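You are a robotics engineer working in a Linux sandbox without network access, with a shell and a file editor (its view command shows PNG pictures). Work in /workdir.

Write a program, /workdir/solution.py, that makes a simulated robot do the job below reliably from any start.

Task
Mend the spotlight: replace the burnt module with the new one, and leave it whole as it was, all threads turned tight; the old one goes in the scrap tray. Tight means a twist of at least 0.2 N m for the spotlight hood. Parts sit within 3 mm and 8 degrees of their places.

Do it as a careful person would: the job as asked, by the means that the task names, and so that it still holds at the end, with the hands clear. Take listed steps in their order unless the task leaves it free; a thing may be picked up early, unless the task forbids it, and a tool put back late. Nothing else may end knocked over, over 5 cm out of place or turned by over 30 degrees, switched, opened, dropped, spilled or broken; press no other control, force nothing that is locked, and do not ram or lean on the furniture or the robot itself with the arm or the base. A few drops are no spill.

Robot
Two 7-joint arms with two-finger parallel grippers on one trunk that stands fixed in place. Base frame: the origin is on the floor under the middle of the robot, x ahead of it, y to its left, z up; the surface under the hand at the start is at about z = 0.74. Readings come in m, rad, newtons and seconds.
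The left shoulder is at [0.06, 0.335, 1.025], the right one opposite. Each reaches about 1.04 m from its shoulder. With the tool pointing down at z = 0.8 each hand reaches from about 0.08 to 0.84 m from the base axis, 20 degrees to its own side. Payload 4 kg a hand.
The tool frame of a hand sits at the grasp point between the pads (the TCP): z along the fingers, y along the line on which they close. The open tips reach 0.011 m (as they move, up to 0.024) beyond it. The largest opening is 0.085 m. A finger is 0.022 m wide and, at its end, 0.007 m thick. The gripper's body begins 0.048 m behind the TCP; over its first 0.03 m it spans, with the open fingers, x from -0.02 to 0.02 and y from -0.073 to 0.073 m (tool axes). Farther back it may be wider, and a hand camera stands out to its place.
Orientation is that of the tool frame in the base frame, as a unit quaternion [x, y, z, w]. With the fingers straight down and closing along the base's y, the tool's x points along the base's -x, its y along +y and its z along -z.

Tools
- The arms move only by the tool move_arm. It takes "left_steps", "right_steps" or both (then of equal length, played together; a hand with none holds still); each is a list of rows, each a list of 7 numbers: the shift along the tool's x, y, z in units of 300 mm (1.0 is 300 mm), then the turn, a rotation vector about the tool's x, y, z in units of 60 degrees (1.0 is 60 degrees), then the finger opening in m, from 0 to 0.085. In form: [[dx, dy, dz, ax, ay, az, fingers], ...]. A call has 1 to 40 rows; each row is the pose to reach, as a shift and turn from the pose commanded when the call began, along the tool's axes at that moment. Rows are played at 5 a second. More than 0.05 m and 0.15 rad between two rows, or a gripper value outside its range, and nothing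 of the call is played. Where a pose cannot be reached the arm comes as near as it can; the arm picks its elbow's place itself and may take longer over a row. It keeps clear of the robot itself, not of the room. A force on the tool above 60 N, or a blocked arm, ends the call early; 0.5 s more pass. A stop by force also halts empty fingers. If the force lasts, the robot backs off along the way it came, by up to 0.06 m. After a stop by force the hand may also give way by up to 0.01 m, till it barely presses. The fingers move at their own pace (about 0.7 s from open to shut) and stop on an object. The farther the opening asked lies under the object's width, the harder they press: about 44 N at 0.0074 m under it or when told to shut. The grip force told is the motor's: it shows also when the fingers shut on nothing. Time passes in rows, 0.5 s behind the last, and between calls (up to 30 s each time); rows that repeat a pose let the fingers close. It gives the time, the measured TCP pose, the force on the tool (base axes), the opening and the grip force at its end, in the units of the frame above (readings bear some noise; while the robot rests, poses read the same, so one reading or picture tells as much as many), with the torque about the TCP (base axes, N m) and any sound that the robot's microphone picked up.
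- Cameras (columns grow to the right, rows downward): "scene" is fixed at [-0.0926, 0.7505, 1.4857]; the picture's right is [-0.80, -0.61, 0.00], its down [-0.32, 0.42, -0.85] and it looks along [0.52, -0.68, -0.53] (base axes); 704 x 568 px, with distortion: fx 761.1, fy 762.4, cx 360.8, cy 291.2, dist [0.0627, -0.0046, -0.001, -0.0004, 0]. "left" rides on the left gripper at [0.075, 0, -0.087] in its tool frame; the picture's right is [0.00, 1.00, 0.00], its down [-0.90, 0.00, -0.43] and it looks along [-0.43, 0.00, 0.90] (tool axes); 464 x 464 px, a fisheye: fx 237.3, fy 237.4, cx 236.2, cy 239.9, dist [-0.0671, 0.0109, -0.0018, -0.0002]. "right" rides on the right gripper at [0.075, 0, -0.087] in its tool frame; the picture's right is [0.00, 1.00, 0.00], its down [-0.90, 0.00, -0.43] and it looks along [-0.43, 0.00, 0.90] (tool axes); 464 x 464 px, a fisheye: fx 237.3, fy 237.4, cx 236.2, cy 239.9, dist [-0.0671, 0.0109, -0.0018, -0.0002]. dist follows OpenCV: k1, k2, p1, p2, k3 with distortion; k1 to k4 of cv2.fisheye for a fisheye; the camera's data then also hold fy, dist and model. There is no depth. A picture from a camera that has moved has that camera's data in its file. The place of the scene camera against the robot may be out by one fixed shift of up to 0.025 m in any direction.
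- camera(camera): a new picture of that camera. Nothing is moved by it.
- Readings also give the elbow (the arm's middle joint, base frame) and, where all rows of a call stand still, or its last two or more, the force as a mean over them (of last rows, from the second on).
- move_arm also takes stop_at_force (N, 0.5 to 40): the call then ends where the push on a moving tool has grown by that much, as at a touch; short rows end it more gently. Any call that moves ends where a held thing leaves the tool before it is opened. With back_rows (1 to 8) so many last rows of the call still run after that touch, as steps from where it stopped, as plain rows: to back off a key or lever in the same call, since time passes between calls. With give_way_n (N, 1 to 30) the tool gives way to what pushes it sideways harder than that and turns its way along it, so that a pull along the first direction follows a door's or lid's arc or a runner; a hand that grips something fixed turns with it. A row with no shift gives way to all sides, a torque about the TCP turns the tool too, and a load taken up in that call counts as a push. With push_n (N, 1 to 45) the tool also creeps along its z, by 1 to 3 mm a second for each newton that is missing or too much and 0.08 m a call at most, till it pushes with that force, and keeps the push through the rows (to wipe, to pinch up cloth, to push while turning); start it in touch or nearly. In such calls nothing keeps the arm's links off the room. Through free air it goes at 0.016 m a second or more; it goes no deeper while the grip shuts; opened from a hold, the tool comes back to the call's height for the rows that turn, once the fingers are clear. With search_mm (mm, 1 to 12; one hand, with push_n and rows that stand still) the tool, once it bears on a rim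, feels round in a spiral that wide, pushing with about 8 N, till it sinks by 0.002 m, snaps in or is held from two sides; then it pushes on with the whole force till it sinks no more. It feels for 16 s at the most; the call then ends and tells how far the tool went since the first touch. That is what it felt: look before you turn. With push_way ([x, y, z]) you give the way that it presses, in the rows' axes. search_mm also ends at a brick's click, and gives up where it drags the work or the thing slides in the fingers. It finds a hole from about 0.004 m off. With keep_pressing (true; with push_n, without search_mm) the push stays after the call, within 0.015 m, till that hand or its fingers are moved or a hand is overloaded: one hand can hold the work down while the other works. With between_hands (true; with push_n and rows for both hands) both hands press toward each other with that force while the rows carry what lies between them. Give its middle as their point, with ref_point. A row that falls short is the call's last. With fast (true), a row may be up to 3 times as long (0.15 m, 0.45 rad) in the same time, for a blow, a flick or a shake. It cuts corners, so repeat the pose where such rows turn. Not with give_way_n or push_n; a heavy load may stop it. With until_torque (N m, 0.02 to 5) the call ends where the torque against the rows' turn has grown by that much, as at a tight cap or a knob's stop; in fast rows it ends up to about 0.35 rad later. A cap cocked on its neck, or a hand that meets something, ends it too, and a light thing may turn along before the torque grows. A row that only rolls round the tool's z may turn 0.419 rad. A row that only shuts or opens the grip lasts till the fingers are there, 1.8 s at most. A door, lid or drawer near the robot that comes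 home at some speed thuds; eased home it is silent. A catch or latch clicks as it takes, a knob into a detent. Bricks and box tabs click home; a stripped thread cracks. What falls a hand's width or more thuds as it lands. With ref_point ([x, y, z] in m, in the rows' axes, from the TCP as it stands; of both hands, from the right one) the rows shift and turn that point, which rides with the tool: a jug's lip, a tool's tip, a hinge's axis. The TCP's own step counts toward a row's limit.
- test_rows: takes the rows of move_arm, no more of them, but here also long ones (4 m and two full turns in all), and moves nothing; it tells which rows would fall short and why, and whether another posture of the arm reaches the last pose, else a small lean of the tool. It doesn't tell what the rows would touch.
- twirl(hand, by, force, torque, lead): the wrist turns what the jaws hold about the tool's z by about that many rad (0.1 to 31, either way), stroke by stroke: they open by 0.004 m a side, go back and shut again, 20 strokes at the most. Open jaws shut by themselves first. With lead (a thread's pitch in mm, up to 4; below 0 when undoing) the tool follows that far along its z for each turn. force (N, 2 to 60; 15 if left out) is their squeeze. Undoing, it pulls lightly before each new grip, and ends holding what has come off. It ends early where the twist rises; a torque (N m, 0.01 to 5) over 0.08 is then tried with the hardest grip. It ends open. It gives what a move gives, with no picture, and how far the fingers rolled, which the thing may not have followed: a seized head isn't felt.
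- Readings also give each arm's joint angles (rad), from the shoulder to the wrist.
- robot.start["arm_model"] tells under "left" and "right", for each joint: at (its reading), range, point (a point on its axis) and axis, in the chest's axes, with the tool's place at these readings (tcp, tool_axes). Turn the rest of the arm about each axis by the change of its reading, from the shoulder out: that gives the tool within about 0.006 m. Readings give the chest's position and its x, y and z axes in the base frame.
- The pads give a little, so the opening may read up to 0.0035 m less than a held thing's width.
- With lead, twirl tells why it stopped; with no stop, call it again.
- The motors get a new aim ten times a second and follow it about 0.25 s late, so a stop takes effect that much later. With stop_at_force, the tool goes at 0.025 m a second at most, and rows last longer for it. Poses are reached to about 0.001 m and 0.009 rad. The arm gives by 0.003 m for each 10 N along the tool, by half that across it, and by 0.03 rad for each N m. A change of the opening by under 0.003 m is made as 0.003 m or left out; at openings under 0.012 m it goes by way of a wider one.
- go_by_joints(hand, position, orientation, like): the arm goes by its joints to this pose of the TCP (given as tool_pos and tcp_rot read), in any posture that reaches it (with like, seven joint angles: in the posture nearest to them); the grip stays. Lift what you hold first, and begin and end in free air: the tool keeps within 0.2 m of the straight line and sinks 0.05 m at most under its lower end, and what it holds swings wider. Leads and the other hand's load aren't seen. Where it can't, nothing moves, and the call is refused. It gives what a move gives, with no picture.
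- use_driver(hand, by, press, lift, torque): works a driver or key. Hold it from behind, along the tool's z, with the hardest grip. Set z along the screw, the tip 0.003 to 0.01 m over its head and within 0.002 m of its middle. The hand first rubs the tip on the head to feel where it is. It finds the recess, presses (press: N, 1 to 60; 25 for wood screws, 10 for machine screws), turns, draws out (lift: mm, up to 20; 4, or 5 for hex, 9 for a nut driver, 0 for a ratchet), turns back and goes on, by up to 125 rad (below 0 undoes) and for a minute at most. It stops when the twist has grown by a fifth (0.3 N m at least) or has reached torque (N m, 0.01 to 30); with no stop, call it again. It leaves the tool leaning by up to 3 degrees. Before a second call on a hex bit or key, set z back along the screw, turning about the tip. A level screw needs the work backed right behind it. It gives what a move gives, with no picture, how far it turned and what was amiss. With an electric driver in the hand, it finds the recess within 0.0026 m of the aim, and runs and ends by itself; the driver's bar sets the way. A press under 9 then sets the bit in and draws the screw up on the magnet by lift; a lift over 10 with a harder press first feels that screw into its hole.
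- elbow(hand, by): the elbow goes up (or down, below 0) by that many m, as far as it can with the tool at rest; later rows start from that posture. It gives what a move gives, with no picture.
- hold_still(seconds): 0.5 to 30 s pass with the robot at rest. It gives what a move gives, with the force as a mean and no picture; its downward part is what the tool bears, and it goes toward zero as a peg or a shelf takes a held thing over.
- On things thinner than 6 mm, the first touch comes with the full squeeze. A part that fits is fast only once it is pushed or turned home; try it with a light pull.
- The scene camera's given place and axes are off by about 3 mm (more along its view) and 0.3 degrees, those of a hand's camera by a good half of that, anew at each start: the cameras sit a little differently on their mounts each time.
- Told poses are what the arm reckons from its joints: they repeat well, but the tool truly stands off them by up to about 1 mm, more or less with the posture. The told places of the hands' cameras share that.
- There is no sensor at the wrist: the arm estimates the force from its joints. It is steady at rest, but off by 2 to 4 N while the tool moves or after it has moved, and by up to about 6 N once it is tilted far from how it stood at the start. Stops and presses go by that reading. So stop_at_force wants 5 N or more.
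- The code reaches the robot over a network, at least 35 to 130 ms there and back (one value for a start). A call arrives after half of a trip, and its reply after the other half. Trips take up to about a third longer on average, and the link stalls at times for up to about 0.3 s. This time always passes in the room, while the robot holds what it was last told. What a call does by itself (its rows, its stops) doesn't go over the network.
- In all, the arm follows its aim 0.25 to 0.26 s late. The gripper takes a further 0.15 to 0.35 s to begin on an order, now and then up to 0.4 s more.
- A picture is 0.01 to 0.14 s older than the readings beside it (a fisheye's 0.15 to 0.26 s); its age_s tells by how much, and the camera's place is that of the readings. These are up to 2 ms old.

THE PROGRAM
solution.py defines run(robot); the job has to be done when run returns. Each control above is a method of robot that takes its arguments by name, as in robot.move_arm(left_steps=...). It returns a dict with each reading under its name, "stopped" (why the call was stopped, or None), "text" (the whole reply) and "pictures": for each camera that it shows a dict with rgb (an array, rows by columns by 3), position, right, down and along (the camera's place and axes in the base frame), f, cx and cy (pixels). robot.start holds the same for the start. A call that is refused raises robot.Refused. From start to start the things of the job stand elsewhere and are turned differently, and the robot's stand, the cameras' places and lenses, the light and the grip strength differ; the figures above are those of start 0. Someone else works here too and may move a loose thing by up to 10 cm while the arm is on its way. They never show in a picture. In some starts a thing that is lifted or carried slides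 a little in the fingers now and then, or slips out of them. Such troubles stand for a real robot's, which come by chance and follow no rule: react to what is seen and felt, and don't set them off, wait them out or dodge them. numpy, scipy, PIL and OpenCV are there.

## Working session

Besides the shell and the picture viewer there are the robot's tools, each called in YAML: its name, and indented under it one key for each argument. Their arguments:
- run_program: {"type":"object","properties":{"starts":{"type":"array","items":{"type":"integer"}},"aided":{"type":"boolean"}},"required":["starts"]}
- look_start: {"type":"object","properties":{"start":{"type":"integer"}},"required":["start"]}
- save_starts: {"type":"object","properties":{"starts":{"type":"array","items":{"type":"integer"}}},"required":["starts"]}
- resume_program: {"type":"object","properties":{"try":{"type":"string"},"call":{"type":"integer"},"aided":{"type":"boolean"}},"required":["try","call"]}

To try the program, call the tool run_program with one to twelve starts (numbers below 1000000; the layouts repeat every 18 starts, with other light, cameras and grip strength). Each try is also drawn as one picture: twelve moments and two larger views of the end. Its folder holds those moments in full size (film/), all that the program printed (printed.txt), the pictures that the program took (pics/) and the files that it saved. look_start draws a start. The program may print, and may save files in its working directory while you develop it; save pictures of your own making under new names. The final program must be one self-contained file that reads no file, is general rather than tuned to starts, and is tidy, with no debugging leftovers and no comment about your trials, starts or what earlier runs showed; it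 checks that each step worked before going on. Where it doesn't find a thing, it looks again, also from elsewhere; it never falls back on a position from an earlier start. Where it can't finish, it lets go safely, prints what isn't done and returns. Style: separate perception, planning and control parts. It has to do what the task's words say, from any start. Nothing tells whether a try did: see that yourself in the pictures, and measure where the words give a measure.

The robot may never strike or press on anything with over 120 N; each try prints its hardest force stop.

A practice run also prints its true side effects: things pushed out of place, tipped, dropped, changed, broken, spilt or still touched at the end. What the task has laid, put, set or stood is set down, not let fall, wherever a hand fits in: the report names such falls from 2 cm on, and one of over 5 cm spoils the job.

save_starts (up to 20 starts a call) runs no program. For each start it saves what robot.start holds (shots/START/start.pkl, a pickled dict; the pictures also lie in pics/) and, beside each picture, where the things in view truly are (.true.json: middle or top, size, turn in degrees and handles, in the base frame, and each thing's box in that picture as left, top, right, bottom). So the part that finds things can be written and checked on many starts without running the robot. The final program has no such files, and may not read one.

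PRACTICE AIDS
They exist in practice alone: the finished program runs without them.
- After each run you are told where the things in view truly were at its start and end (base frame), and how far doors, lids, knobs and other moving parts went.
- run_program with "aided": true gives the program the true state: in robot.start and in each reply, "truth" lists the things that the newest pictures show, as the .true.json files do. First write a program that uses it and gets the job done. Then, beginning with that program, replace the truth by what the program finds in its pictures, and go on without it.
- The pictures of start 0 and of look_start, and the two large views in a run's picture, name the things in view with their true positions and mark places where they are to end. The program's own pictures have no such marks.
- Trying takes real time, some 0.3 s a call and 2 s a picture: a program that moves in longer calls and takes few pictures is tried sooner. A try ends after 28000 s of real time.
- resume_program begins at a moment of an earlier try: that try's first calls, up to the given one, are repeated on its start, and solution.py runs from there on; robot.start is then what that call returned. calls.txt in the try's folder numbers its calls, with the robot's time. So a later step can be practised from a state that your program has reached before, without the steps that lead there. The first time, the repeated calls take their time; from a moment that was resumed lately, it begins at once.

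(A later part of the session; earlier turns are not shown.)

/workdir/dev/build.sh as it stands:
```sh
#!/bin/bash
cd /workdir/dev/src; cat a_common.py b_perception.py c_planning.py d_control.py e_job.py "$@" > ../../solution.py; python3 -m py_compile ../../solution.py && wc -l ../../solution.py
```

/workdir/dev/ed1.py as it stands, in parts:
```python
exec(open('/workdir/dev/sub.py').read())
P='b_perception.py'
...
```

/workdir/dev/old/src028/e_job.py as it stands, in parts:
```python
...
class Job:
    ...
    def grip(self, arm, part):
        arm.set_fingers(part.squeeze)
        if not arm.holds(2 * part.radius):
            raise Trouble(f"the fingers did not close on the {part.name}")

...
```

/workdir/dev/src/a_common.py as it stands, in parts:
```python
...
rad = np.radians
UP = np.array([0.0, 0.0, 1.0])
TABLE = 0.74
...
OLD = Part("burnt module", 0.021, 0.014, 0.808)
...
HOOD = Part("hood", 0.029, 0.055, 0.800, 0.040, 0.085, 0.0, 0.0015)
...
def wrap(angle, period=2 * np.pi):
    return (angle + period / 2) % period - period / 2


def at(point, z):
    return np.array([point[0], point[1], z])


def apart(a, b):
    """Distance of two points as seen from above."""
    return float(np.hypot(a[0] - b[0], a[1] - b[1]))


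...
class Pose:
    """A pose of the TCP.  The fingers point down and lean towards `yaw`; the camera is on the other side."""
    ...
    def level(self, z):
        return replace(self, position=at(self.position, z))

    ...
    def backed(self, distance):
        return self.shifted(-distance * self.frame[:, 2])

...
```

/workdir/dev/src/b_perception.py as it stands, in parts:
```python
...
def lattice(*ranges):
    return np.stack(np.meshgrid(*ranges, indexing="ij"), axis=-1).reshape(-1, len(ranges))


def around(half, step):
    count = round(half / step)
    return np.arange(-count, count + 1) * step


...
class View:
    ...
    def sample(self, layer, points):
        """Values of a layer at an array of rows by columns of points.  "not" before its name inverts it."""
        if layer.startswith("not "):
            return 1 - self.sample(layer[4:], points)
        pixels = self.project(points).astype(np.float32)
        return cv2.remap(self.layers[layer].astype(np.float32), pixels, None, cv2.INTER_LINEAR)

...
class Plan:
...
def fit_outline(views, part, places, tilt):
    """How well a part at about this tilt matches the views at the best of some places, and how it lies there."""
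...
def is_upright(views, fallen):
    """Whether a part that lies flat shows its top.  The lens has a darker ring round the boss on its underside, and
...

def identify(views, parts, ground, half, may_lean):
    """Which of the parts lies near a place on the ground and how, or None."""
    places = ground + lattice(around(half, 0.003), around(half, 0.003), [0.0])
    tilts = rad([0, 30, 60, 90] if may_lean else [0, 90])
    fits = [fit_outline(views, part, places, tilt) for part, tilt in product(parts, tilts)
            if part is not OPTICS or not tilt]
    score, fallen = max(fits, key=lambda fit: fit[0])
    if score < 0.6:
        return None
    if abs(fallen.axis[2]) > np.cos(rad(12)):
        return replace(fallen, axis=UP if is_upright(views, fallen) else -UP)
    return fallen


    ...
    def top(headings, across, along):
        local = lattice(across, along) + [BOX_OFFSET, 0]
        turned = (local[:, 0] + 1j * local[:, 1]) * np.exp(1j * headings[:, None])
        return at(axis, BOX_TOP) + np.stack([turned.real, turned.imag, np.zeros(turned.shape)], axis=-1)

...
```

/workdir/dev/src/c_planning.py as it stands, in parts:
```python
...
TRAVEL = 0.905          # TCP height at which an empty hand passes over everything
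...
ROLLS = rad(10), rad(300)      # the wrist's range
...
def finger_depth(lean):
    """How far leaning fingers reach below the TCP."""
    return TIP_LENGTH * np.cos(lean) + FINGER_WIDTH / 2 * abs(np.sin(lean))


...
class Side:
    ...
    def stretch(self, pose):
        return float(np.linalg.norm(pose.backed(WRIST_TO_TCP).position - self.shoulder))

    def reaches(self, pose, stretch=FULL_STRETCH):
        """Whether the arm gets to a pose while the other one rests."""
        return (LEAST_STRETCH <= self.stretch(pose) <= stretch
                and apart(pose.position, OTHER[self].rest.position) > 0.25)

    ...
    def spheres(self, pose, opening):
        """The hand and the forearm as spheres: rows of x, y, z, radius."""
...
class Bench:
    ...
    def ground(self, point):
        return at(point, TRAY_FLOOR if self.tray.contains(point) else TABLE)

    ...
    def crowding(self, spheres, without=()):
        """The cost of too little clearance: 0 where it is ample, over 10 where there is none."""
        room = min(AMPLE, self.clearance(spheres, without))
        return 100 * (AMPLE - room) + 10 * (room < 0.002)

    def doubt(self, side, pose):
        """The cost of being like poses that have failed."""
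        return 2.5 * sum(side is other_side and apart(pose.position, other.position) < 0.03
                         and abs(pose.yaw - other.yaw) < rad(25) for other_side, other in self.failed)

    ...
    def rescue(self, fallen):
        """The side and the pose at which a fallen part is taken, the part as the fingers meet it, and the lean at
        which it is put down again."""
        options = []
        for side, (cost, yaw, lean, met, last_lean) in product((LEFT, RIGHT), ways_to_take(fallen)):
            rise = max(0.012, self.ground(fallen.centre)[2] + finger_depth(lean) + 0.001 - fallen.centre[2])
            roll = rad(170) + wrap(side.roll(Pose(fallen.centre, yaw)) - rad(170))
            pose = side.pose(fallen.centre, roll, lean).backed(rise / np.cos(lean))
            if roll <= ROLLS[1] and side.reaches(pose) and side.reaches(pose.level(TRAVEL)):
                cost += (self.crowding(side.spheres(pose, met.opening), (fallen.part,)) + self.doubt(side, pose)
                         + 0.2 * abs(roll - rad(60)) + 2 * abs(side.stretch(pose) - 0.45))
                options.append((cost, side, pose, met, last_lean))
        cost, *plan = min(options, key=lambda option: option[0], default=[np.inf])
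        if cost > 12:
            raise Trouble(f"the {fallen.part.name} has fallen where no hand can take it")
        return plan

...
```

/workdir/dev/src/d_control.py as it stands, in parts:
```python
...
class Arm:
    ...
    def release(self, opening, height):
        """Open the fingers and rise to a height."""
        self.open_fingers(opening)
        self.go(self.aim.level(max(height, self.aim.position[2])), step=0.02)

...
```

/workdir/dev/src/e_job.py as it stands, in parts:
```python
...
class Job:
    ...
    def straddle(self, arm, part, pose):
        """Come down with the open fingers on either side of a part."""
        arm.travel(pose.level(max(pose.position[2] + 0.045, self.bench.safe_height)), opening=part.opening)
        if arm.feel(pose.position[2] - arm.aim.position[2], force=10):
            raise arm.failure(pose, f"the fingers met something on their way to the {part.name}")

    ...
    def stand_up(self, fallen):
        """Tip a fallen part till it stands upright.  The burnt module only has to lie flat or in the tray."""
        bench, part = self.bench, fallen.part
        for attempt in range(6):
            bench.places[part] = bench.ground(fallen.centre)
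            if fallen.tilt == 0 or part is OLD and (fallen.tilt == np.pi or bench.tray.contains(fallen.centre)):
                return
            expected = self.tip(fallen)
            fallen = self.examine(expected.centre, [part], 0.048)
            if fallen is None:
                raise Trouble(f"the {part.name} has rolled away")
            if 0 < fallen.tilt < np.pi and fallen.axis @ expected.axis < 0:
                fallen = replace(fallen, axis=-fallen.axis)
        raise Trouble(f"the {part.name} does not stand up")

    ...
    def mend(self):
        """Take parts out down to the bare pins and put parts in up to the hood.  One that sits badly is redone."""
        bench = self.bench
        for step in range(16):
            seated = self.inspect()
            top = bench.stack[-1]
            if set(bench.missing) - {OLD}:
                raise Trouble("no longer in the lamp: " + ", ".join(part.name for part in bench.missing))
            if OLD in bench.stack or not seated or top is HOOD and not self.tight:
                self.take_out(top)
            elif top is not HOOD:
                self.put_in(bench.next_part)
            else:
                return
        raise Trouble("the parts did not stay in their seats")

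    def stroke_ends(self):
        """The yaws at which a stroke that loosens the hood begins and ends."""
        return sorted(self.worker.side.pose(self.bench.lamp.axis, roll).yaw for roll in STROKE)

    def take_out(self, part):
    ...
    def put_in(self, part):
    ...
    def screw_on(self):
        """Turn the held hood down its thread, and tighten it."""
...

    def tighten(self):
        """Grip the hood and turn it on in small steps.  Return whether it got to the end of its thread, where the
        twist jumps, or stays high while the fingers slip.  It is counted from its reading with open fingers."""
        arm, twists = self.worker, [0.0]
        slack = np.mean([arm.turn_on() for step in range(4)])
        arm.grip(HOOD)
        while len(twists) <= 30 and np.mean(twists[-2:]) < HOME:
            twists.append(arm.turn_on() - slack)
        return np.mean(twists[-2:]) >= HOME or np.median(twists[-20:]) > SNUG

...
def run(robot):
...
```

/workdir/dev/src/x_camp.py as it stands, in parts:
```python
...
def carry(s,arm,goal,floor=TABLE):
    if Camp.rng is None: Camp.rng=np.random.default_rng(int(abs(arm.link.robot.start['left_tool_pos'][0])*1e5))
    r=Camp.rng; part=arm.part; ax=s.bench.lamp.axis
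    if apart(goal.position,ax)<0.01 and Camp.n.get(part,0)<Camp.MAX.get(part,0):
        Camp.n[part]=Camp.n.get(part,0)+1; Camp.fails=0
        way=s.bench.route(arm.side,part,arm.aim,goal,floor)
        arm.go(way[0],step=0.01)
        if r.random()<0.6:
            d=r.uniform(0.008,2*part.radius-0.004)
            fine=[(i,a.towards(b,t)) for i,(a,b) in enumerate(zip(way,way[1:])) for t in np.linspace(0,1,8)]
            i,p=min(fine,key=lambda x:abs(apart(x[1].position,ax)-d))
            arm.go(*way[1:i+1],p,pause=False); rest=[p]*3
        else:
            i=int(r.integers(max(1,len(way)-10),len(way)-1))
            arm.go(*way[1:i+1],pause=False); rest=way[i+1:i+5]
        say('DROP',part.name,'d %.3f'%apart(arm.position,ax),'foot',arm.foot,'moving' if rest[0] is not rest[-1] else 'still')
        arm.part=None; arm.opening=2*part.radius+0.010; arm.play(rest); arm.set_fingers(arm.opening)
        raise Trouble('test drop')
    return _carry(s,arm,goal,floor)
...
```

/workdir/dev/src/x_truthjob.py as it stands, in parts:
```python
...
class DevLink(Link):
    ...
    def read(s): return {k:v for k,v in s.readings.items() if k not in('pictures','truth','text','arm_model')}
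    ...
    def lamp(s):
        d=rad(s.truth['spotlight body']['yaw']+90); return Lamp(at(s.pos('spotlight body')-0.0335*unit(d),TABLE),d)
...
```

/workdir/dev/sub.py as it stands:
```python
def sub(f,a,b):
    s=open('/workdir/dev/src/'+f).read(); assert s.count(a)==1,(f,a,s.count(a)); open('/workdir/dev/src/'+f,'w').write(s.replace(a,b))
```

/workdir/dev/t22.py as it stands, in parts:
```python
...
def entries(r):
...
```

```bash
cd /workdir && cat dev/src/x_dev.py; cat dev/show.py dev/t40.py
```

```text
import pickle, traceback, functools, sys
np.set_printoptions(suppress=True, precision=4, linewidth=200)
class Dev:
    known={}; seen={}; log=[]; calls=[]; n=0; link=None; out=None; depth=0; job=None
NAME={HOOD:'spotlight hood',OPTICS:'reflector',REFLECTOR:'reflector',LENS:'spotlight lens',OLD:'burnt module',NEW:'module'}
def say(*a):
    print('%4.0f #%-3d'%(Dev.link.readings['time'] if Dev.link else 0,Dev.n),'  '*Dev.depth,*a,file=Dev.out,flush=True)
def tfoot(part):
    T=Dev.known
    try:
        if part is BODY: b=T['spotlight body']; return at(np.array(b['centre'])-0.0335*unit(rad(b['yaw']+90)),TABLE)
        if part is OPTICS: t=T['spotlight lens']; return at(t['centre'],t['foot_top_z'][1]-0.031)
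        t=T[NAME[part]]; return at(t['centre'],t['foot_top_z'][0])
    except KeyError: return np.full(3,np.nan)
def err(foot,part): return np.round(1000*(foot-tfoot(part)),1)
_call=Link.call
def call(s,control,**kw):
    Dev.link=s
    try: rep=_call(s,control,**kw)
    except Trouble as t: say('REFUSED',t); raise
    Dev.n+=1
    Dev.seen={t['name']:t for t in rep.get('truth',[]) if 'centre' in t}; Dev.known.update(Dev.seen)
    read={k:v for k,v in s.readings.items() if k not in('pictures','truth','text','arm_model')}
    ex=[l for l in rep['text'].split('\n') if not l.startswith(('left','right','chest','time','taken','stopped: stopped in row','stopped in row'))]
    if ex: say('!!',ex)
    if rep['stopped'] and 'as much as was asked' not in rep['stopped']: say('STOP',rep['stopped'])
    tag='/'.join(f.name for f in traceback.extract_stack() if f.name not in('call','wrapped','look','run','_run','<module>','attempt') and f.filename==traceback.extract_stack()[-1].filename)
    Dev.calls.append(dict(n=Dev.n,control=control,read=read,truth=Dev.seen,stopped=rep['stopped'],tag=tag))
    if control=='camera' and kw['camera']!='scene':
        arm=s.arms[LEFT if kw['camera']=='left' else RIGHT]
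        Dev.log.append(dict(n=Dev.n,tag=tag,cam=kw['camera'],read=read,truth=Dev.seen,known=dict(Dev.known),off=arm.camera_offset))
    return rep
Link.call=call
def short(x):
    return x.name if isinstance(x,(Part,Side)) else x.side.name if isinstance(x,Arm) else '%s y%.0f l%.0f'%(np.round(x.position,3),np.degrees(x.yaw),np.degrees(x.lean)) if isinstance(x,Pose) else '' if isinstance(x,(Bench,list)) else (x.part.name,x.centre,x.axis) if isinstance(x,Fallen) else x
def trace(cls,name,after=None,enter=True):
    f=getattr(cls,name)
    def wrapped(s,*a,**k):
        if enter: say(name,*map(short,a))
        Dev.depth+=1
        try: r=f(s,*a,**k)
        except Trouble as t: say('TROUBLE in',name,t); raise
        finally: Dev.depth-=1
        if after: say(' ->',name,*after(s,r,*a))
        return r
    setattr(cls,name,wrapped)
def a_inspect(s,r,*a):
    b=s.bench; top=b.stack[-1]; T=Dev.known
    return top.name,r,'dz %.1f'%(1000*(b.places[top][2]-top.seat)),'err',err(b.places[top],top),'off axis',np.round(1000*(b.places[top]-b.lamp.axis)[:2],1),'axis',b.lamp.axis[:2],'hd %.1f'%np.degrees(b.lamp.heading),T.get('spotlight body',{}).get('yaw',np.nan)+90
def a_part(s,r,*a):
    t=Dev.known.get(NAME[s.part],{}); x=()
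    if s.part is NEW: x=('holes err %.1f'%np.degrees(wrap(find_holes(r,s.foot)-rad(t.get('yaw',np.nan)),np.pi)),)
    return (s.part.name,'foot',s.foot,'err',err(s.foot,s.part),'in hand',np.round(1000*s.part_offset,1),'tilt',t.get('tilt'),*x)
for n in 'stand_up tip find_loose_parts make_ready turn_lamp hold_lamp release_lamp take_out unscrew put_in pick_up carry set_down shift seat screw_on scrap let_go'.split(): trace(Job,n)
trace(Job,'find_things',lambda s,r:(s.worker.side.name,np.degrees([s.bench.lamp.heading,s.working_heading]),err(s.bench.lamp.axis,BODY),err(s.bench.places[NEW],NEW)))
trace(Job,'inspect',a_inspect,False)
trace(Job,'calibrate_camera',lambda s,r,*a:(s.worker.calibrated,1000*s.worker.camera_offset),False)
trace(Job,'sight',lambda s,r,arm,part:(part.name,'moved %.1f'%(1000*r[1]),s.bench.places[part],'err',err(s.bench.places[part],part)),False)
trace(Job,'tighten',lambda s,r:(r,*twl(s.worker,'tighten')))
def twl(arm,tag):
    out=[]
    for c in Dev.calls[::-1]:
        if tag not in c['tag']: break
        T=c['truth']; out.append('%.2f(%.0f)'%(c['read'][arm.side.name+'_wrist_torque'][2],(T.get('spotlight hood',{}).get('yaw',np.nan)-T.get('spotlight body',{}).get('yaw',np.nan))%360))
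    return out[::-1]
trace(Arm,'press_and_turn_on',lambda s,r,*a:(r,*twl(s,'turn_lamp'),s.position,s.reading('wrist_force')))
trace(Arm,'look_at_part',a_part,False)
trace(Job,'slide_lamp')
trace(Job,'lean_over_lamp',lambda s,r:('err',err(s.bench.lamp.axis,BODY)),False)
_track=Job.track
def track(s,views):
    b=s.bench; P=dict(b.places); ax=b.lamp.axis; _track(s,views)
    if ax is not b.lamp.axis: say('TRACK lamp',ax,b.lamp.axis,'err',err(b.lamp.axis,BODY))
    for p in b.loose:
        if P[p] is not b.places[p]: say('TRACK',p.name,P[p],b.places[p],'err',err(b.places[p],p))
Job.track=track
def a_ex(s,r,place,parts,*a):
    if r is None: return (place,None,[p.name[:4] for p in parts])
    t=Dev.seen.get(NAME[r.part],{}); return (r.part.name,r.centre,'tilt %.0f'%np.degrees(r.tilt),'true',t.get('centre'),t.get('tilt'))
trace(Job,'examine',a_ex,False)
_run=run
def run(robot):
    Dev.out=open('dev.txt','w')
    try: _run(robot)
    except Exception: traceback.print_exc(file=Dev.out); print('CRASH',traceback.format_exc()[-400:])
    finally:
        say('end',[(n,t['centre'],t['yaw'],t['tilt']) for n,t in Dev.known.items()])
        pickle.dump(Dev.log,open('log.pkl','wb')); pickle.dump(Dev.calls,open('calls.pkl','wb'))
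# usage: show.py out cols scale crop run:n,n,n ...
import sys,glob,os,pickle
from PIL import Image,ImageDraw
out,cols,scale,crop=sys.argv[1],int(sys.argv[2]),float(sys.argv[3]),eval(sys.argv[4])
ims=[]
for a in sys.argv[5:]:
    run,ns=a.split(':'); r='/workdir/runs/'+run
    L=pickle.load(open(r+'/log.pkl','rb'))
    F=sorted((x for x in glob.glob(r+'/pics/*.png') if not os.path.basename(x).startswith('000') and 'scene' not in x),key=lambda x:int(os.path.basename(x).split('_')[0]))
    for n in ns.split(','):
        if '-' in n: lo,hi=map(int,n.split('-'))
        else: lo=hi=int(n)
        for e,f in zip(L,F):
            if lo<=e['n']<=hi:
                m=Image.open(f).convert('RGB')
                if crop: m=m.crop(crop)
                m=m.resize((int(m.width*scale),int(m.height*scale)),Image.LANCZOS)
                ImageDraw.Draw(m).text((3,3),f"{run} #{e['n']} {e['cam'][0]} {'/'.join(e['tag'].split('/')[-2:])}",fill=(255,255,0)); ims.append(m)
w,h=ims[0].size; W=Image.new('RGB',(w*min(cols,len(ims)),h*((len(ims)+cols-1)//cols)))
for i,m in enumerate(ims): W.paste(m,(w*(i%cols),h*(i//cols)))
W.save(out)
import sys,glob,os,json
import numpy as np
from PIL import Image,ImageDraw
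run=sys.argv[1]; starts=sys.argv[3:]; out=sys.argv[2]
rows=[]
for s in starts:
    r=f'runs/{run}_start{s}'
    F=sorted(glob.glob(r+'/pics/*.png'),key=lambda x:int(os.path.basename(x).split('_')[0]))
    ims=[]
    for f in F[-12:]:
        m=Image.open(f).convert('RGB').crop((130,90,340,330)).resize((140,160),Image.LANCZOS)
        ImageDraw.Draw(m).text((2,2),s+' '+os.path.basename(f)[:5],fill=(255,255,0)); ims.append(m)
    rows.append(ims)
W=Image.new('RGB',(140*12,160*len(rows)))
for j,ims in enumerate(rows):
    for i,m in enumerate(ims): W.paste(m,(140*i,160*j))
W.save(out)
```

```bash
cd /workdir && mkdir -p dev/old/src_039 && cp dev/src/*.py dev/old/src_039/ && cat > dev/ed10.py <<'EOF'
exec(open('/workdir/dev/sub.py').read())
sub('c_planning.py','''            rise = max(0.012, self.ground(fallen.centre)[2] + finger_depth(lean) + 0.001 - fallen.centre[2])
            roll = rad(170) + wrap(side.roll(Pose(fallen.centre, yaw)) - rad(170))
            pose = side.pose(fallen.centre, roll, lean).backed(rise / np.cos(lean))
            if roll <= ROLLS[1] and side.reaches(pose) and side.reaches(pose.level(TRAVEL)):
                cost += (self.crowding(side.spheres(pose, met.opening), (fallen.part,)) + self.doubt(side, pose)
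                         + 0.2 * abs(roll - rad(60)) + 2 * abs(side.stretch(pose) - 0.45))
''','''            rise = max(0.012 if met is fallen.part else (fallen.part.radius - 0.003) * np.cos(lean),
                       self.ground(fallen.centre)[2] + finger_depth(lean) + 0.001 - fallen.centre[2])
            roll = rad(170) + wrap(side.roll(Pose(fallen.centre, yaw)) - rad(170))
            pose = side.pose(fallen.centre, roll, lean).backed(rise / np.cos(lean))
            if roll <= ROLLS[1] and side.reaches(pose) and side.reaches(pose.level(TRAVEL)):
                closing = np.vstack([side.spheres(pose, opening) for opening in (met.opening, 2 * met.radius)])
                cost += (self.crowding(closing, (fallen.part,)) + self.doubt(side, pose)
                         + 0.2 * abs(roll - rad(60)) + 2 * abs(side.stretch(pose) - 0.45))
''')
sub('b_perception.py','''def identify(views, parts, ground, half, may_lean):''','''def is_reversed(views, hood):
    """Whether the axis of a hood on its side points to its foot.  Its dark band is nearer to its top."""
    ridge = hood.centre + HOOD.radius * UP + np.outer([1, -1], [0.007, 0.01, 0.013])[..., None] * hood.axis
    ahead, behind = np.mean([view.sample("dark", ridge) for view in views], axis=(0, 2))
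    return behind > ahead


def identify(views, parts, ground, half, may_lean):''')
sub('b_perception.py','''        return replace(fallen, axis=UP if is_upright(views, fallen) else -UP)
    return fallen
''','''        return replace(fallen, axis=UP if is_upright(views, fallen) else -UP)
    return replace(fallen, axis=-fallen.axis) if fallen.part is HOOD and is_reversed(views, fallen) else fallen
''')
sub('e_job.py','''            if OLD in bench.stack or not seated or top is HOOD and not self.tight:
                self.take_out(top)
            elif top is not HOOD:
                self.put_in(bench.next_part)
            else:
                return
''','''            if OLD in bench.stack or not seated:
                self.take_out(top)
            elif top is not HOOD:
                self.put_in(bench.next_part)
            elif not self.tight:
                self.retighten()
            else:
                return
''')
sub('e_job.py','''    def tighten(self):
''','''    def retighten(self):
        arm = self.worker
        self.straddle(arm, HOOD, Pose(at(self.bench.lamp.axis, HOOD.seat + HOOD.grip), self.stroke_ends()[1]))
        arm.grip(HOOD)
        self.screw_on()
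        arm.release(HOOD.opening, TRAVEL)

    def tighten(self):
''')
EOF
python3 dev/ed10.py && dev/build.sh x_dev.py && cat dev/t22.py | head -40; cat dev/t45.py; ls runs | tail -40 | tr '\n' ' '
```

```text
1918 ../../solution.py
import sys
SRC='dev/src/'
exec(open('/workdir/dev/t13.py').read().split("ORDER=")[0].replace("SRC=sys.argv[1]",""))
def entries(r):
    if not os.path.exists(r+'/log.pkl'): return
    L=pickle.load(open(r+'/log.pkl','rb'))
    F=sorted((x[:-4] for x in glob.glob(r+'/pics/*.png') if not os.path.basename(x).startswith('000') and 'scene' not in x),key=lambda x:int(os.path.basename(x).split('_')[0]))
    if len(F)<len(L): return
    for e,f in zip(L,F):
        def load(e=e,f=f):
            e=dict(e); e['pic']=json.load(open(f+'.json')); e['pic']['rgb']=np.array(Image.open(f+'.png').convert('RGB')); return e
        yield e,load
def work(run):
    out=[]
    for e,load in entries(run):
        T=e['known']
        if 'spotlight body' not in T or truetop(T) is not HOOD or not ('sight' in e['tag'] or 'park' in e['tag'] or 'carry_to' in e['tag'] or 'lean_over' in e['tag'] or 'hold_lamp' in e['tag']) or 'look_at_part' in e['tag']: continue
        ax=tlamp(T).axis; x=load()
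        for L in (LIGHTS[0],LIGHTS[2],LIGHTS[6]):
            v=relight(x,*L)
            f0,s0=spot([v],SHUT_LOOKS,at(ax,HOOD.seat),0.012)
            f,s=spot([v],LAMP_LOOKS,at(ax,HOOD.seat),0.13)
            if s>0.55 or s0>0.55:
                g=fit_rims([v],HOOD,f,0.006,0.008); rs=rim_strength(v,HOOD,g[None],0.001)[0]
                out.append((run.split('/')[-1],e['n'],L[0],round(s0,2),round(s,2),round(apart(f,ax),3),round(float(rs),2)))
    return out
from multiprocessing import Pool
if __name__=='__main__':
  R=sum(Pool(2).map(work,sorted(glob.glob('/workdir/dev/keep/*'))),[])
  good=[r for r in R if r[5]<0.015]; bad=[r for r in R if r[5]>=0.015]
  print(len(good),np.percentile([r[6] for r in good],[0,5,25,50]),np.percentile([r[4] for r in good],[0,5,25,50])); print(*bad,sep='\n')
import pickle,glob,os
import numpy as np
for r in sorted(glob.glob('runs/0*')):
    if not os.path.exists(r+'/calls.pkl'): continue
    C=pickle.load(open(r+'/calls.pkl','rb')); K={}
    for i,c in enumerate(C):
        K.update(c['truth'])
        if 'tag' in c and c['stopped'] and 'left the tool' in c['stopped']:
            s='left' if 'left hand' in c['stopped'] else 'right'
            b=K['spotlight body']; a=np.radians(b['yaw']+90); ax=np.array(b['centre'][:2])-0.0335*np.array([np.cos(a),np.sin(a)])
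            p=np.array(c['read'][s+'_tool_pos'])
            j=max(k for k in range(i) if 'grip' in C[k]['tag']); p0=np.array(C[j]['read'][s+'_tool_pos'])
            print(r[5:],c['n'],'/'.join(c['tag'].split('/')[:3]),'w %.3f'%C[j]['read'][s+'_gripper_width'],'z %.3f'%p[2],'from axis %.3f'%np.linalg.norm(p[:2]-ax))
032_start76 032_start79 032_start82 032_start85 032_start88 033_start79 034_start79 035_start79 036_start10 036_start17 036_start28 036_start29 036_start63 036_start79 037_start100 037_start101 037_start102 037_start103 037_start104 037_start105 037_start106 037_start107 037_start108 037_start109 038_start101 038_start110 038_start111 038_start112 038_start113 038_start114 038_start115 038_start116 038_start117 038_start119 039_start115 039_start120 039_start121 039_start122 039_start123 039_start63 
```

```bash
cd /workdir && cat > dev/t46.py <<'EOF'
exec(open('/workdir/dev/t22.py').read().split("def work(run)")[0])
def work(run):
    E=[(e,l) for e,l in entries(run) if e['tag'].endswith('examine/circle')]; out=[]
    for k in range(0,len(E)-2,3):
        T=E[k+1][0]['known']; h=T.get('spotlight hood')
        if not h: continue
        p=np.array(E[k][0]['read'][E[k][0]['cam']+'_tool_pos'])
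        if apart(p,h['centre'])>0.05: continue
        if not 20<h['tilt']<160:
            out.append((run.split('/')[-1],E[k][0]['n'],'tilt',h['tilt'])); continue
        vs=[V(l()) for e,l in E[k:k+3]]
        places = at(h['centre'],TABLE) + lattice(around(0.021, 0.003), around(0.021, 0.003), [0.0])
        s,f=fit_outline(vs,HOOD,places,rad(90))
        ridge = f.centre + HOOD.radius * UP + np.outer([1, -1], [0.007, 0.01, 0.013])[..., None] * f.axis
        a,b=np.mean([v.sample("dark", ridge) for v in vs], axis=(0, 2))
        out.append((run.split('/')[-1],E[k][0]['n'],'tilt',h['tilt'],'score %.2f'%s,np.round(f.axis,2),'%.2f %.2f'%(a,b)))
    return out
from multiprocessing import Pool
if __name__=='__main__':
    runs=sorted(glob.glob('/workdir/runs/039*'))
    for r in sum(Pool(2).map(work,runs),[]): print(*r)
EOF
python3 dev/t46.py | cut -c1-100 | head -70
```

```text
039_start115 191 tilt 0
039_start115 327 tilt 90 score 0.80 [ 0.57  0.82 -0.04] 0.00 0.91
039_start115 354 tilt 90 score 0.84 [0.99 0.15 0.04] 0.00 0.85
039_start115 396 tilt 90 score 0.79 [0.74 0.67 0.03] 0.87 0.00
039_start115 427 tilt 0
039_start115 510 tilt 178
039_start115 533 tilt 90 score 0.87 [ 0.26  0.97 -0.02] 0.00 0.99
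039_start115 572 tilt 90 score 0.87 [ 0.27  0.96 -0.02] 0.00 0.97
039_start115 599 tilt 180
039_start115 621 tilt 90 score 0.85 [ 0.16 -0.99 -0.05] 0.00 0.77
039_start115 643 tilt 0
039_start115 695 tilt 0
039_start115 777 tilt 90 score 0.81 [ 0.51  0.86 -0.08] 0.83 0.00
039_start115 801 tilt 0
039_start115 869 tilt 90 score 0.88 [0.82 0.56 0.07] 0.00 0.93
039_start115 895 tilt 96 score 0.70 [ 0.99 -0.07  0.1 ] 0.00 0.00
039_start115 947 tilt 90 score 0.87 [-0.06 -1.    0.02] 0.90 0.00
039_start115 972 tilt 180
039_start115 1014 tilt 90 score 0.83 [ 0.13  0.99 -0.04] 0.00 0.78
039_start115 1039 tilt 180
039_start115 1057 tilt 90 score 0.87 [-0.1  -0.99  0.01] 0.86 0.00
039_start115 1075 tilt 0
039_start115 1184 tilt 90 score 0.79 [ 0.99 -0.11 -0.03] 0.00 0.99
039_start115 1201 tilt 155 score 0.48 [ 0.76  0.65 -0.  ] 0.56 0.66
039_start115 1219 tilt 90 score 0.87 [-0.09 -1.    0.01] 0.86 0.00
039_start115 1237 tilt 0
039_start120 291 tilt 90 score 0.85 [-0.14  0.99 -0.  ] 0.97 0.00
039_start120 309 tilt 0
039_start120 353 tilt 0
039_start120 478 tilt 0
039_start120 567 tilt 0
039_start121 240 tilt 90 score 0.75 [ 0.75  0.64 -0.15] 0.91 0.00
039_start121 252 tilt 90 score 0.82 [0.77 0.63 0.06] 0.99 0.00
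039_start121 313 tilt 90 score 0.74 [ 0.75  0.64 -0.15] 0.93 0.00
039_start121 325 tilt 90 score 0.82 [0.78 0.62 0.05] 1.00 0.00
039_start121 386 tilt 90 score 0.72 [0.79 0.61 0.04] 0.88 0.00
039_start121 398 tilt 90 score 0.83 [0.77 0.63 0.06] 1.00 0.00
039_start121 459 tilt 90 score 0.76 [ 0.75  0.64 -0.15] 0.93 0.00
039_start121 471 tilt 90 score 0.82 [0.77 0.63 0.06] 1.00 0.00
039_start122 226 tilt 90 score 0.87 [ 0.88 -0.48 -0.03] 0.87 0.00
039_start122 263 tilt 90 score 0.87 [ 0.87 -0.49 -0.03] 0.88 0.00
039_start122 300 tilt 90 score 0.88 [ 0.88 -0.48 -0.03] 0.87 0.00
039_start122 337 tilt 90 score 0.87 [ 0.87 -0.49 -0.03] 0.92 0.00
039_start123 293 tilt 180
039_start123 316 tilt 90 score 0.88 [ 0.14 -0.99 -0.02] 0.00 0.97
039_start123 364 tilt 0
039_start123 429 tilt 90 score 0.84 [ 0.88  0.47 -0.06] 0.93 0.00
039_start123 452 tilt 90 score 0.83 [ 0.98  0.19 -0.04] 0.92 0.00
039_start123 470 tilt 180
039_start123 488 tilt 90 score 0.88 [ 0.14 -0.99 -0.02] 0.00 0.96
039_start123 506 tilt 0
039_start123 578 tilt 180
039_start123 623 tilt 180
039_start123 668 tilt 180
039_start123 685 tilt 90 score 0.87 [ 0.14 -0.99 -0.02] 0.00 1.00
039_start123 703 tilt 0
039_start123 814 tilt 90 score 0.87 [-0.84 -0.54  0.02] 0.00 0.89
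039_start123 837 tilt 90 score 0.83 [ 0.98  0.18 -0.05] 0.92 0.00
039_start123 854 tilt 0
039_start123 927 tilt 0
039_start63 232 tilt 90 score 0.77 [ 1.   -0.04  0.06] 0.00 0.81
039_start63 267 tilt 180
039_start63 285 tilt 90 score 0.85 [-0.12  0.99  0.01] 0.92 0.00
039_start63 346 tilt 0
039_start63 438 tilt 0
039_start63 492 tilt 0
039_start63 667 tilt 0
039_start63 738 tilt 180
039_start63 755 tilt 90 score 0.84 [ 0.12 -0.99  0.01] 0.00 0.91
039_start63 773 tilt 0
```

```bash
cd /workdir && python3 - <<'EOF'
exec(open('/workdir/dev/sub.py').read())
sub('e_job.py','''            if 0 < fallen.tilt < np.pi and fallen.axis @ expected.axis < 0:
''','''            if part is not HOOD and 0 < fallen.tilt < np.pi and fallen.axis @ expected.axis < 0:
''')
EOF
dev/build.sh x_dev.py; for s in 120 121 122; do grep "examine\|inspect" runs/039_start$s/dev.txt | tail -6 | cut -c1-220; tail -1 runs/039_start$s/dev.txt | cut -c1-900; done
```

```text
1918 ../../solution.py
1270 #585     -> examine [0.888 0.222 0.74 ] None ['refl']
1280 #591     -> examine [0.87  0.144 0.74 ] None ['refl']
1298 #599     -> examine [ 0.5929 -0.1163  0.74  ] None ['refl']
1308 #605     -> examine [ 0.61  -0.158  0.74 ] None ['refl']
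1318 #611     -> examine [ 0.6546 -0.164   0.74  ] None ['refl']
1328 #617     -> examine [ 0.6821 -0.1284  0.74  ] None ['refl']
1337 #619  end [('spotlight body', [0.658, -0.096, 0.777], -38.0, 0), ('module', [0.637, -0.121, 0.815], -38.0, 0), ('spotlight lens', [0.334, -0.251, 0.746], -93.0, 0), ('spotlight hood', [0.448, -0.219, 0.767], -132.0, 0), ('scrap tray', [0.807, 0.187, 0.756], -105.0, 0), ('leaflet', [0.89, -0.171, 0.873], -91.0, 0), ('reflector', [0.631, -0.078, 0.763], -175.0, 89), ('burnt module', [0.501, -0.068, 0.747], -16.0, 0)]
 996 #475     -> examine reflector [0.52   0.027  0.7635] tilt 92 true [0.52, 0.026, 0.764] 90
1006 #481     -> examine [ 0.504 -0.039  0.74 ] None ['lens']
1016 #487     -> examine [0.4932 0.0378 0.74  ] None ['lens']
1026 #493     -> examine [0.4487 0.0314 0.74  ] None ['lens']
1035 #499     -> examine [ 0.432  -0.0104  0.74  ] None ['lens']
1044 #505     -> examine [ 0.4598 -0.0458  0.74  ] None ['lens']
1054 #507  end [('spotlight body', [0.498, -0.03, 0.777], -142.0, 0), ('module', [0.476, -0.004, 0.815], 38.0, 0), ('spotlight lens', [0.552, 0.046, 0.764], -1.0, 140), ('spotlight hood', [0.552, 0.048, 0.768], -51.0, 90), ('scrap tray', [0.5, 0.163, 0.756], -98.0, 0), ('leaflet', [0.803, -0.086, 0.873], -80.0, 0), ('reflector', [0.52, 0.026, 0.764], 130.0, 90), ('burnt module', [0.635, 0.154, 0.747], -160.0, 0)]
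 596 #281   -> inspect lens and reflector True dz 0.2 err [ 0.  -0.3  0.2] off axis [ 0.3 -0.3] axis [ 0.5127 -0.044 ] hd -67.2 -67.0
 640 #304     -> examine hood [0.6605 0.157  0.775 ] tilt 91 true [0.66, 0.157, 0.772] 90
 652 #310     -> examine burnt module [0.426  0.1085 0.7465] tilt 0 true [0.426, 0.108, 0.747] 0
 670 #318   -> inspect lens and reflector True dz 0.0 err [ 0.1 -0.2  0. ] off axis [ 0.4 -0.4] axis [ 0.5127 -0.0438] hd -67.2 -67.0
 715 #341     -> examine hood [0.6605 0.157  0.775 ] tilt 92 true [0.66, 0.157, 0.772] 90
 727 #347     -> examine burnt module [0.426  0.1085 0.746 ] tilt 0 true [0.426, 0.108, 0.747] 0
 735 #349  end [('spotlight body', [0.526, -0.075, 0.777], -157.0, 0), ('module', [0.512, -0.044, 0.815], 23.0, 0), ('spotlight lens', [0.513, -0.044, 0.844], -177.0, 0), ('spotlight hood', [0.66, 0.157, 0.772], -119.0, 90), ('scrap tray', [0.647, 0.161, 0.756], -91.0, 0), ('leaflet', [0.874, -0.039, 0.873], -91.0, 0), ('burnt module', [0.426, 0.108, 0.747], -129.0, 0), ('reflector', [0.513, -0.044, 0.83], -175.0, 0)]
```

```bash
cd /workdir && python3 dev/t45.py; ls runs | wc -l; grep -l "slipped" runs/*/printed.txt | wc -l; grep -h "Interrupted" runs/03[678]*/printed.txt | sed 's/\[.*//' | sort | uniq -c | sort -rn
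```

```text
014_start10 171 mend/put_in/carry w 0.058 z 0.846 from axis 0.101
014_start8 228 scrap/carry_to_tray/carry w 0.042 z 0.832 from axis 0.106
018_start14 16 make_ready/shift/park w 0.042 z 0.783 from axis 0.167
018_start14 588 find_loose_parts/stand_up/tip w 0.047 z 0.904 from axis 0.321
018_start14 647 find_loose_parts/stand_up/tip w 0.042 z 0.855 from axis 0.184
018_start5 296 find_loose_parts/stand_up/tip w 0.047 z 0.898 from axis 0.164
018_start8 232 find_loose_parts/stand_up/tip w 0.045 z 0.885 from axis 0.251
019_start14 17 make_ready/shift/park w 0.042 z 0.783 from axis 0.128
020_start8 69 mend/take_out/park w 0.057 z 0.905 from axis 0.001
021_start33 67 mend/take_out/park w 0.058 z 0.874 from axis 0.087
023_start13 53 make_ready/shift/park w 0.042 z 0.783 from axis 0.177
023_start13 74 make_ready/shift/park w 0.042 z 0.783 from axis 0.120
027_start40 171 mend/take_out/park w 0.042 z 0.774 from axis 0.202
029_start47 337 scrap/carry_to_tray/carry w 0.042 z 0.815 from axis 0.174
030_start47 98 mend/take_out/park w 0.058 z 0.851 from axis 0.094
030_start47 147 find_loose_parts/stand_up/tip w 0.058 z 0.833 from axis 0.282
030_start47 192 find_loose_parts/stand_up/tip w 0.057 z 0.832 from axis 0.291
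030_start47 364 find_loose_parts/stand_up/tip w 0.048 z 0.838 from axis 0.308
030_start47 585 mend/put_in/carry w 0.057 z 0.819 from axis 0.242
031_start92 243 find_loose_parts/stand_up/tip w 0.046 z 0.839 from axis 0.108
032_start76 218 find_loose_parts/stand_up/tip w 0.046 z 0.838 from axis 0.263
032_start88 456 scrap/carry_to_tray/carry w 0.042 z 0.815 from axis 0.191
036_start17 181 mend/put_in/carry w 0.057 z 0.818 from axis 0.183
036_start63 185 mend/put_in/carry w 0.057 z 0.891 from axis 0.085
038_start111 94 mend/take_out/park w 0.057 z 0.819 from axis 0.138
038_start115 132 mend/put_in/carry w 0.042 z 0.838 from axis 0.181
038_start115 266 mend/put_in/carry w 0.058 z 0.813 from axis 0.109
039_start115 139 mend/put_in/carry w 0.042 z 0.838 from axis 0.139
039_start115 293 mend/put_in/carry w 0.058 z 0.862 from axis 0.095
039_start115 366 find_loose_parts/stand_up/tip w 0.057 z 0.832 from axis 0.232
039_start115 542 find_loose_parts/stand_up/tip w 0.058 z 0.832 from axis 0.217
039_start115 659 make_ready/shift/park w 0.057 z 0.817 from axis 0.235
039_start115 984 find_loose_parts/stand_up/tip w 0.058 z 0.833 from axis 0.206
039_start123 79 mend/take_out/park w 0.058 z 0.899 from axis 0.001
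039_start123 328 find_loose_parts/stand_up/tip w 0.058 z 0.833 from axis 0.252
039_start123 587 find_loose_parts/stand_up/tip w 0.057 z 0.832 from axis 0.234
039_start123 632 find_loose_parts/stand_up/tip w 0.058 z 0.832 from axis 0.251
039_start123 784 find_loose_parts/stand_up/tip w 0.055 z 0.832 from axis 0.242
039_start123 887 mend/put_in/carry w 0.057 z 0.886 from axis 0.084
039_start63 298 find_loose_parts/stand_up/tip w 0.057 z 0.817 from axis 0.300
039_start63 390 find_loose_parts/stand_up/tip w 0.045 z 0.803 from axis 0.127
039_start63 996 find_loose_parts/stand_up/tip w 0.058 z 0.832 from axis 0.296
039_start63 1432 scrap/carry_to_tray/carry w 0.042 z 0.815 from axis 0.146
106
43
     11 Interrupted: not found: hood.
     10 Interrupted: the hood has fallen where no hand can take it.
      5 Interrupted: the hood slipped in the fingers.
      2 Interrupted: the reflector is no longer under the lens.
      2 Interrupted: the left hand did not get to 
      1 Interrupted: the right arm was stopped in row 7 (right hand): the arm was blocked; the commanded pose is now the measured one.
      1 Interrupted: the new module slipped in the fingers.
      1 Interrupted: the left arm was stopped in row 7 (left hand): the arm was blocked; the commanded pose is now the measured one.
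      1 Interrupted: the lamp did not turn with its hood.
```

```bash
cd /workdir && rm -rf runs/01[4-9]_* runs/02[0-2]_* 2>/dev/null; ls -la dev/keep | head -5; sed -i 's/if r.random()<0.6:/if r.random()<(0.6 if Camp.n[part]==1 else 0.2):/; s/i=int(r.integers(max(1,len(way)-10),len(way)-1))/i=int(r.integers(max(1,len(way)-10),len(way)-(1 if Camp.n[part]==1 else 3)))/' dev/src/x_camp.py && dev/build.sh x_dev.py x_camp.py
```

```text
total 112
drwxr-xr-x 28 agent agent 4096 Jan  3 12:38 .
drwxr-xr-x  6 agent agent 4096 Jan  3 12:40 ..
drwxr-xr-x  4 agent agent 4096 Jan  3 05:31 017_start4
drwxr-xr-x  3 agent agent 4096 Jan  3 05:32 018_start14
1952 ../../solution.py
```

run_program:
  starts: [122,115,121,110,112,116]
  aided: true

```text
start 122: the program ran to its end; ended at 1183 s after 570 calls; force stops 0; side effects: spot hood on the floor; picture: runs/040_start122/film.png
truly, at the start (base frame, m): spotlight body middle [0.526, -0.075, 0.777], turned -157.0 degrees; module middle [0.721, -0.149, 0.747], turned 31.0 degrees; spotlight lens middle [0.513, -0.044, 0.844], turned -157.0 degrees; spotlight hood middle [0.513, -0.044, 0.827], turned -157.0 degrees; scrap tray top [0.639, 0.159, 0.744], turned -91.0 degrees; scrap tray middle [0.639, 0.159, 0.756], turned -91.0 degrees
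truly, at the end (base frame, m): spotlight body middle [0.525, -0.075, 0.777], turned -157.0 degrees; module middle [0.512, -0.044, 0.815], turned 23.0 degrees; reflector middle [0.513, -0.045, 0.83], turned -178.0 degrees; spotlight lens middle [0.513, -0.045, 0.844], turned -176.0 degrees; burnt module middle [0.425, 0.11, 0.747], turned -129.0 degrees; scrap tray top [0.644, 0.157, 0.744], turned -91.0 degrees
Interrupted: test drop.
Interrupted: test drop.
Interrupted: not found: hood.
Interrupted: not found: hood.
Interrupted: not found: hood.
Interrupted: not found: hood.
CRASH Traceback (most recent call last):
  File "solution.py", line 1914, in run
    try: _run(robot)
         ~~~~^^^^^^^
  File "solution.py", line 1822, in run
    job.attempt()
    ~~~~~~~~~~~^^
  File "solution.py", line 1946, in attempt
    if Camp.fails>4: raise RuntimeError('stuck')
                     ^^^^^^^^^^^^^^^^^^^^^^^^^^^
RuntimeError: stuck

start 115: the program ran to its end; ended at 2566 s after 1160 calls; force stops 0; side effects: none; picture: runs/040_start115/film.png
truly, at the start (base frame, m): spotlight body middle [0.544, -0.004, 0.777], turned -126.0 degrees; module middle [0.562, -0.161, 0.747], turned 108.0 degrees; spotlight lens middle [0.517, 0.015, 0.844], turned -126.0 degrees; spotlight hood middle [0.517, 0.015, 0.827], turned -126.0 degrees; scrap tray top [0.553, 0.267, 0.744], turned -54.0 degrees; scrap tray middle [0.553, 0.267, 0.756], turned -54.0 degrees; leaflet middle [0.831, -0.05, 0.873], turned -87.0 degrees
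truly, at the end (base frame, m): spotlight body middle [0.541, -0.01, 0.777], turned -127.0 degrees; spotlight lens middle [0.512, 0.011, 0.844], turned -38.0 degrees; spotlight hood middle [0.514, 0.011, 0.827], turned -97.0 degrees; burnt module middle [0.549, 0.27, 0.751], turned 156.0 degrees; scrap tray top [0.552, 0.274, 0.744], turned -51.0 degrees; scrap tray middle [0.552, 0.274, 0.756], turned -51.0 degrees; red lamp middle [0.466, -0.82, 0.792], turned -90.0 degrees
Interrupted: test drop.
Interrupted: not found: reflector, lens.
Interrupted: the reflector is not where it was.
Interrupted: test drop.
Interrupted: the hood slipped in the fingers.
Interrupted: test drop.
Interrupted: test drop.
Interrupted: the hood slipped in the fingers.
Interrupted: the hood slipped in the fingers.
The spotlight is mended, and the burnt module is in the scrap tray.

start 121: the program ran to its end; ended at 1200 s after 571 calls; force stops 0; side effects: spot hood is still touched; picture: runs/040_start121/film.png
truly, at the start (base frame, m): spotlight body middle [0.512, -0.009, 0.777], turned -102.0 degrees; module middle [0.615, -0.251, 0.747], turned 7.0 degrees; spotlight lens middle [0.479, -0.001, 0.844], turned -102.0 degrees; spotlight hood middle [0.479, -0.001, 0.827], turned -102.0 degrees; scrap tray top [0.5, 0.163, 0.744], turned -98.0 degrees; scrap tray middle [0.5, 0.163, 0.756], turned -98.0 degrees; leaflet middle [0.803, -0.086, 0.873], turned -80.0 degrees
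truly, at the end (base frame, m): spotlight body middle [0.498, -0.029, 0.777], turned -141.0 degrees; module middle [0.478, -0.003, 0.815], turned 39.0 degrees; reflector middle [0.478, -0.003, 0.83], turned -122.0 degrees; spotlight lens middle [0.479, -0.003, 0.844], turned -128.0 degrees; scrap tray top [0.5, 0.178, 0.744], turned -93.0 degrees; scrap tray middle [0.5, 0.178, 0.756], turned -93.0 degrees
Interrupted: test drop.
Interrupted: test drop.
Interrupted: not found: hood.
Interrupted: not found: hood.
Interrupted: not found: hood.
Interrupted: not found: hood.
CRASH Traceback (most recent call last):
  File "solution.py", line 1914, in run
    try: _run(robot)
         ~~~~^^^^^^^
  File "solution.py", line 1822, in run
    job.attempt()
    ~~~~~~~~~~~^^
  File "solution.py", line 1946, in attempt
    if Camp.fails>4: raise RuntimeError('stuck')
                     ^^^^^^^^^^^^^^^^^^^^^^^^^^^
RuntimeError: stuck

start 110: the program ran to its end; ended at 1698 s after 813 calls; force stops 0; side effects: spot hood on the floor; picture: runs/040_start110/film.png
truly, at the start (base frame, m): spotlight body middle [0.676, -0.018, 0.777], turned -46.0 degrees; module middle [0.624, -0.186, 0.747], turned -141.0 degrees; spotlight lens middle [0.652, -0.041, 0.844], turned -46.0 degrees; spotlight hood middle [0.652, -0.041, 0.827], turned -46.0 degrees; scrap tray top [0.859, 0.256, 0.744], turned -125.0 degrees
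truly, at the end (base frame, m): spotlight body middle [0.67, -0.01, 0.777], turned -36.0 degrees; module middle [0.65, -0.036, 0.815], turned 144.0 degrees; reflector middle [0.65, -0.035, 0.83], turned -36.0 degrees; spotlight lens middle [0.649, -0.035, 0.844], turned -36.0 degrees; burnt module middle [0.5, 0.005, 0.747], turned -34.0 degrees; scrap tray top [0.859, 0.256, 0.744], turned -125.0 degrees
Interrupted: test drop.
Interrupted: test drop.
Interrupted: test drop.
Interrupted: test drop.
Interrupted: not found: hood.
Interrupted: not found: hood.
Interrupted: not found: hood.
Interrupted: not found: hood.
CRASH Traceback (most recent call last):
  File "solution.py", line 1914, in run
    try: _run(robot)
         ~~~~^^^^^^^
  File "solution.py", line 1822, in run
    job.attempt()
    ~~~~~~~~~~~^^
  File "solution.py", line 1946, in attempt
    if Camp.fails>4: raise RuntimeError('stuck')
                     ^^^^^^^^^^^^^^^^^^^^^^^^^^^
RuntimeError: stuck

start 112: the program ran to its end; ended at 1425 s after 679 calls; force stops 0; side effects: spot hood on the floor; picture: runs/040_start112/film.png
truly, at the start (base frame, m): spotlight body middle [0.711, -0.113, 0.777], turned -78.0 degrees; module middle [0.45, -0.104, 0.747], turned -32.0 degrees; spotlight lens middle [0.678, -0.12, 0.844], turned -78.0 degrees; spotlight hood middle [0.678, -0.12, 0.827], turned -78.0 degrees; scrap tray top [0.692, 0.117, 0.744], turned 105.0 degrees; scrap tray middle [0.692, 0.117, 0.756], turned 105.0 degrees
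truly, at the end (base frame, m): spotlight body middle [0.7, -0.094, 0.777], turned -38.0 degrees; module middle [0.679, -0.119, 0.815], turned -38.0 degrees; reflector middle [0.679, -0.119, 0.83], turned -41.0 degrees; spotlight lens middle [0.68, -0.118, 0.844], turned -41.0 degrees; burnt module middle [0.545, -0.099, 0.747], turned -144.0 degrees; scrap tray top [0.692, 0.117, 0.744], turned 105.0 degrees; yellow lamp middle [0.44, -0.82, 0.792], turned -90.0 degrees; red lamp middle [0.516, -0.82, 0.792], turned -90.0 degrees
Interrupted: test drop.
Interrupted: test drop.
Interrupted: test drop.
Interrupted: the hood slipped in the fingers.
Interrupted: not found: hood.
Interrupted: not found: hood.
Interrupted: not found: hood.
CRASH Traceback (most recent call last):
  File "solution.py", line 1914, in run
    try: _run(robot)
         ~~~~^^^^^^^
  File "solution.py", line 1822, in run
    job.attempt()
    ~~~~~~~~~~~^^
  File "solution.py", line 1946, in attempt
    if Camp.fails>4: raise RuntimeError('stuck')
                     ^^^^^^^^^^^^^^^^^^^^^^^^^^^
RuntimeError: stuck

start 116: the program ran to its end; ended at 2189 s after 920 calls; force stops 0; side effects: none; picture: runs/040_start116/film.png
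truly, at the start (base frame, m): spotlight body middle [0.576, -0.019, 0.777], turned -161.0 degrees; module middle [0.742, 0.043, 0.747], turned 110.0 degrees; spotlight lens middle [0.565, 0.012, 0.844], turned -161.0 degrees; spotlight hood middle [0.565, 0.012, 0.827], turned -161.0 degrees; scrap tray top [0.664, 0.264, 0.744], turned -64.0 degrees; scrap tray middle [0.664, 0.264, 0.756], turned -64.0 degrees
truly, at the end (base frame, m): spotlight body middle [0.571, -0.011, 0.777], turned -160.0 degrees; module middle [0.559, 0.02, 0.815], turned 20.0 degrees; reflector middle [0.553, -0.027, 0.79], turned 157.0 degrees; spotlight lens middle [0.47, 0.082, 0.746], turned 92.0 degrees; spotlight hood middle [0.32, 0.02, 0.767], turned 135.0 degrees; burnt module middle [0.411, 0.002, 0.747], turned -171.0 degrees; scrap tray top [0.668, 0.267, 0.744], turned -63.0 degrees; yellow lamp middle [0.44, -0.77, 0.792], turned -90.0 degrees; red lamp middle [0.516, -0.77, 0.792], turned -90.0 degrees; scrap tray middle [0.668, 0.267, 0.756], turned -63.0 degrees; long divider middle [0.349, -0.85, 0.773], turned -90.0 degrees; long divider middle [0.307, -0.85, 0.773], turned -90.0 degrees; blue lamp middle [0.44, -0.85, 0.792], turned -90.0 degrees
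Interrupted: test drop.
Interrupted: test drop.
Interrupted: test drop.
Interrupted: not found: reflector, lens.
Interrupted: the reflector lies where the left hand cannot take it.
Interrupted: the fingers did not close on the reflector.
Interrupted: not found: reflector.
CRASH Traceback (most recent call last):
  File "solution.py", line 1914, in run
    try: _run(robot)
         ~~~~^^^^^^^
  File "solution.py", line 1822, in run
    job.attempt()
    ~~~~~~~~~~~^^
  File "solution.py", line 1946, in attempt
    if Camp.fails>4: raise RuntimeError('stuck')
                     ^^^^^^^^^^^^^^^^^^^^^^^^^^^
RuntimeError: stuck
```

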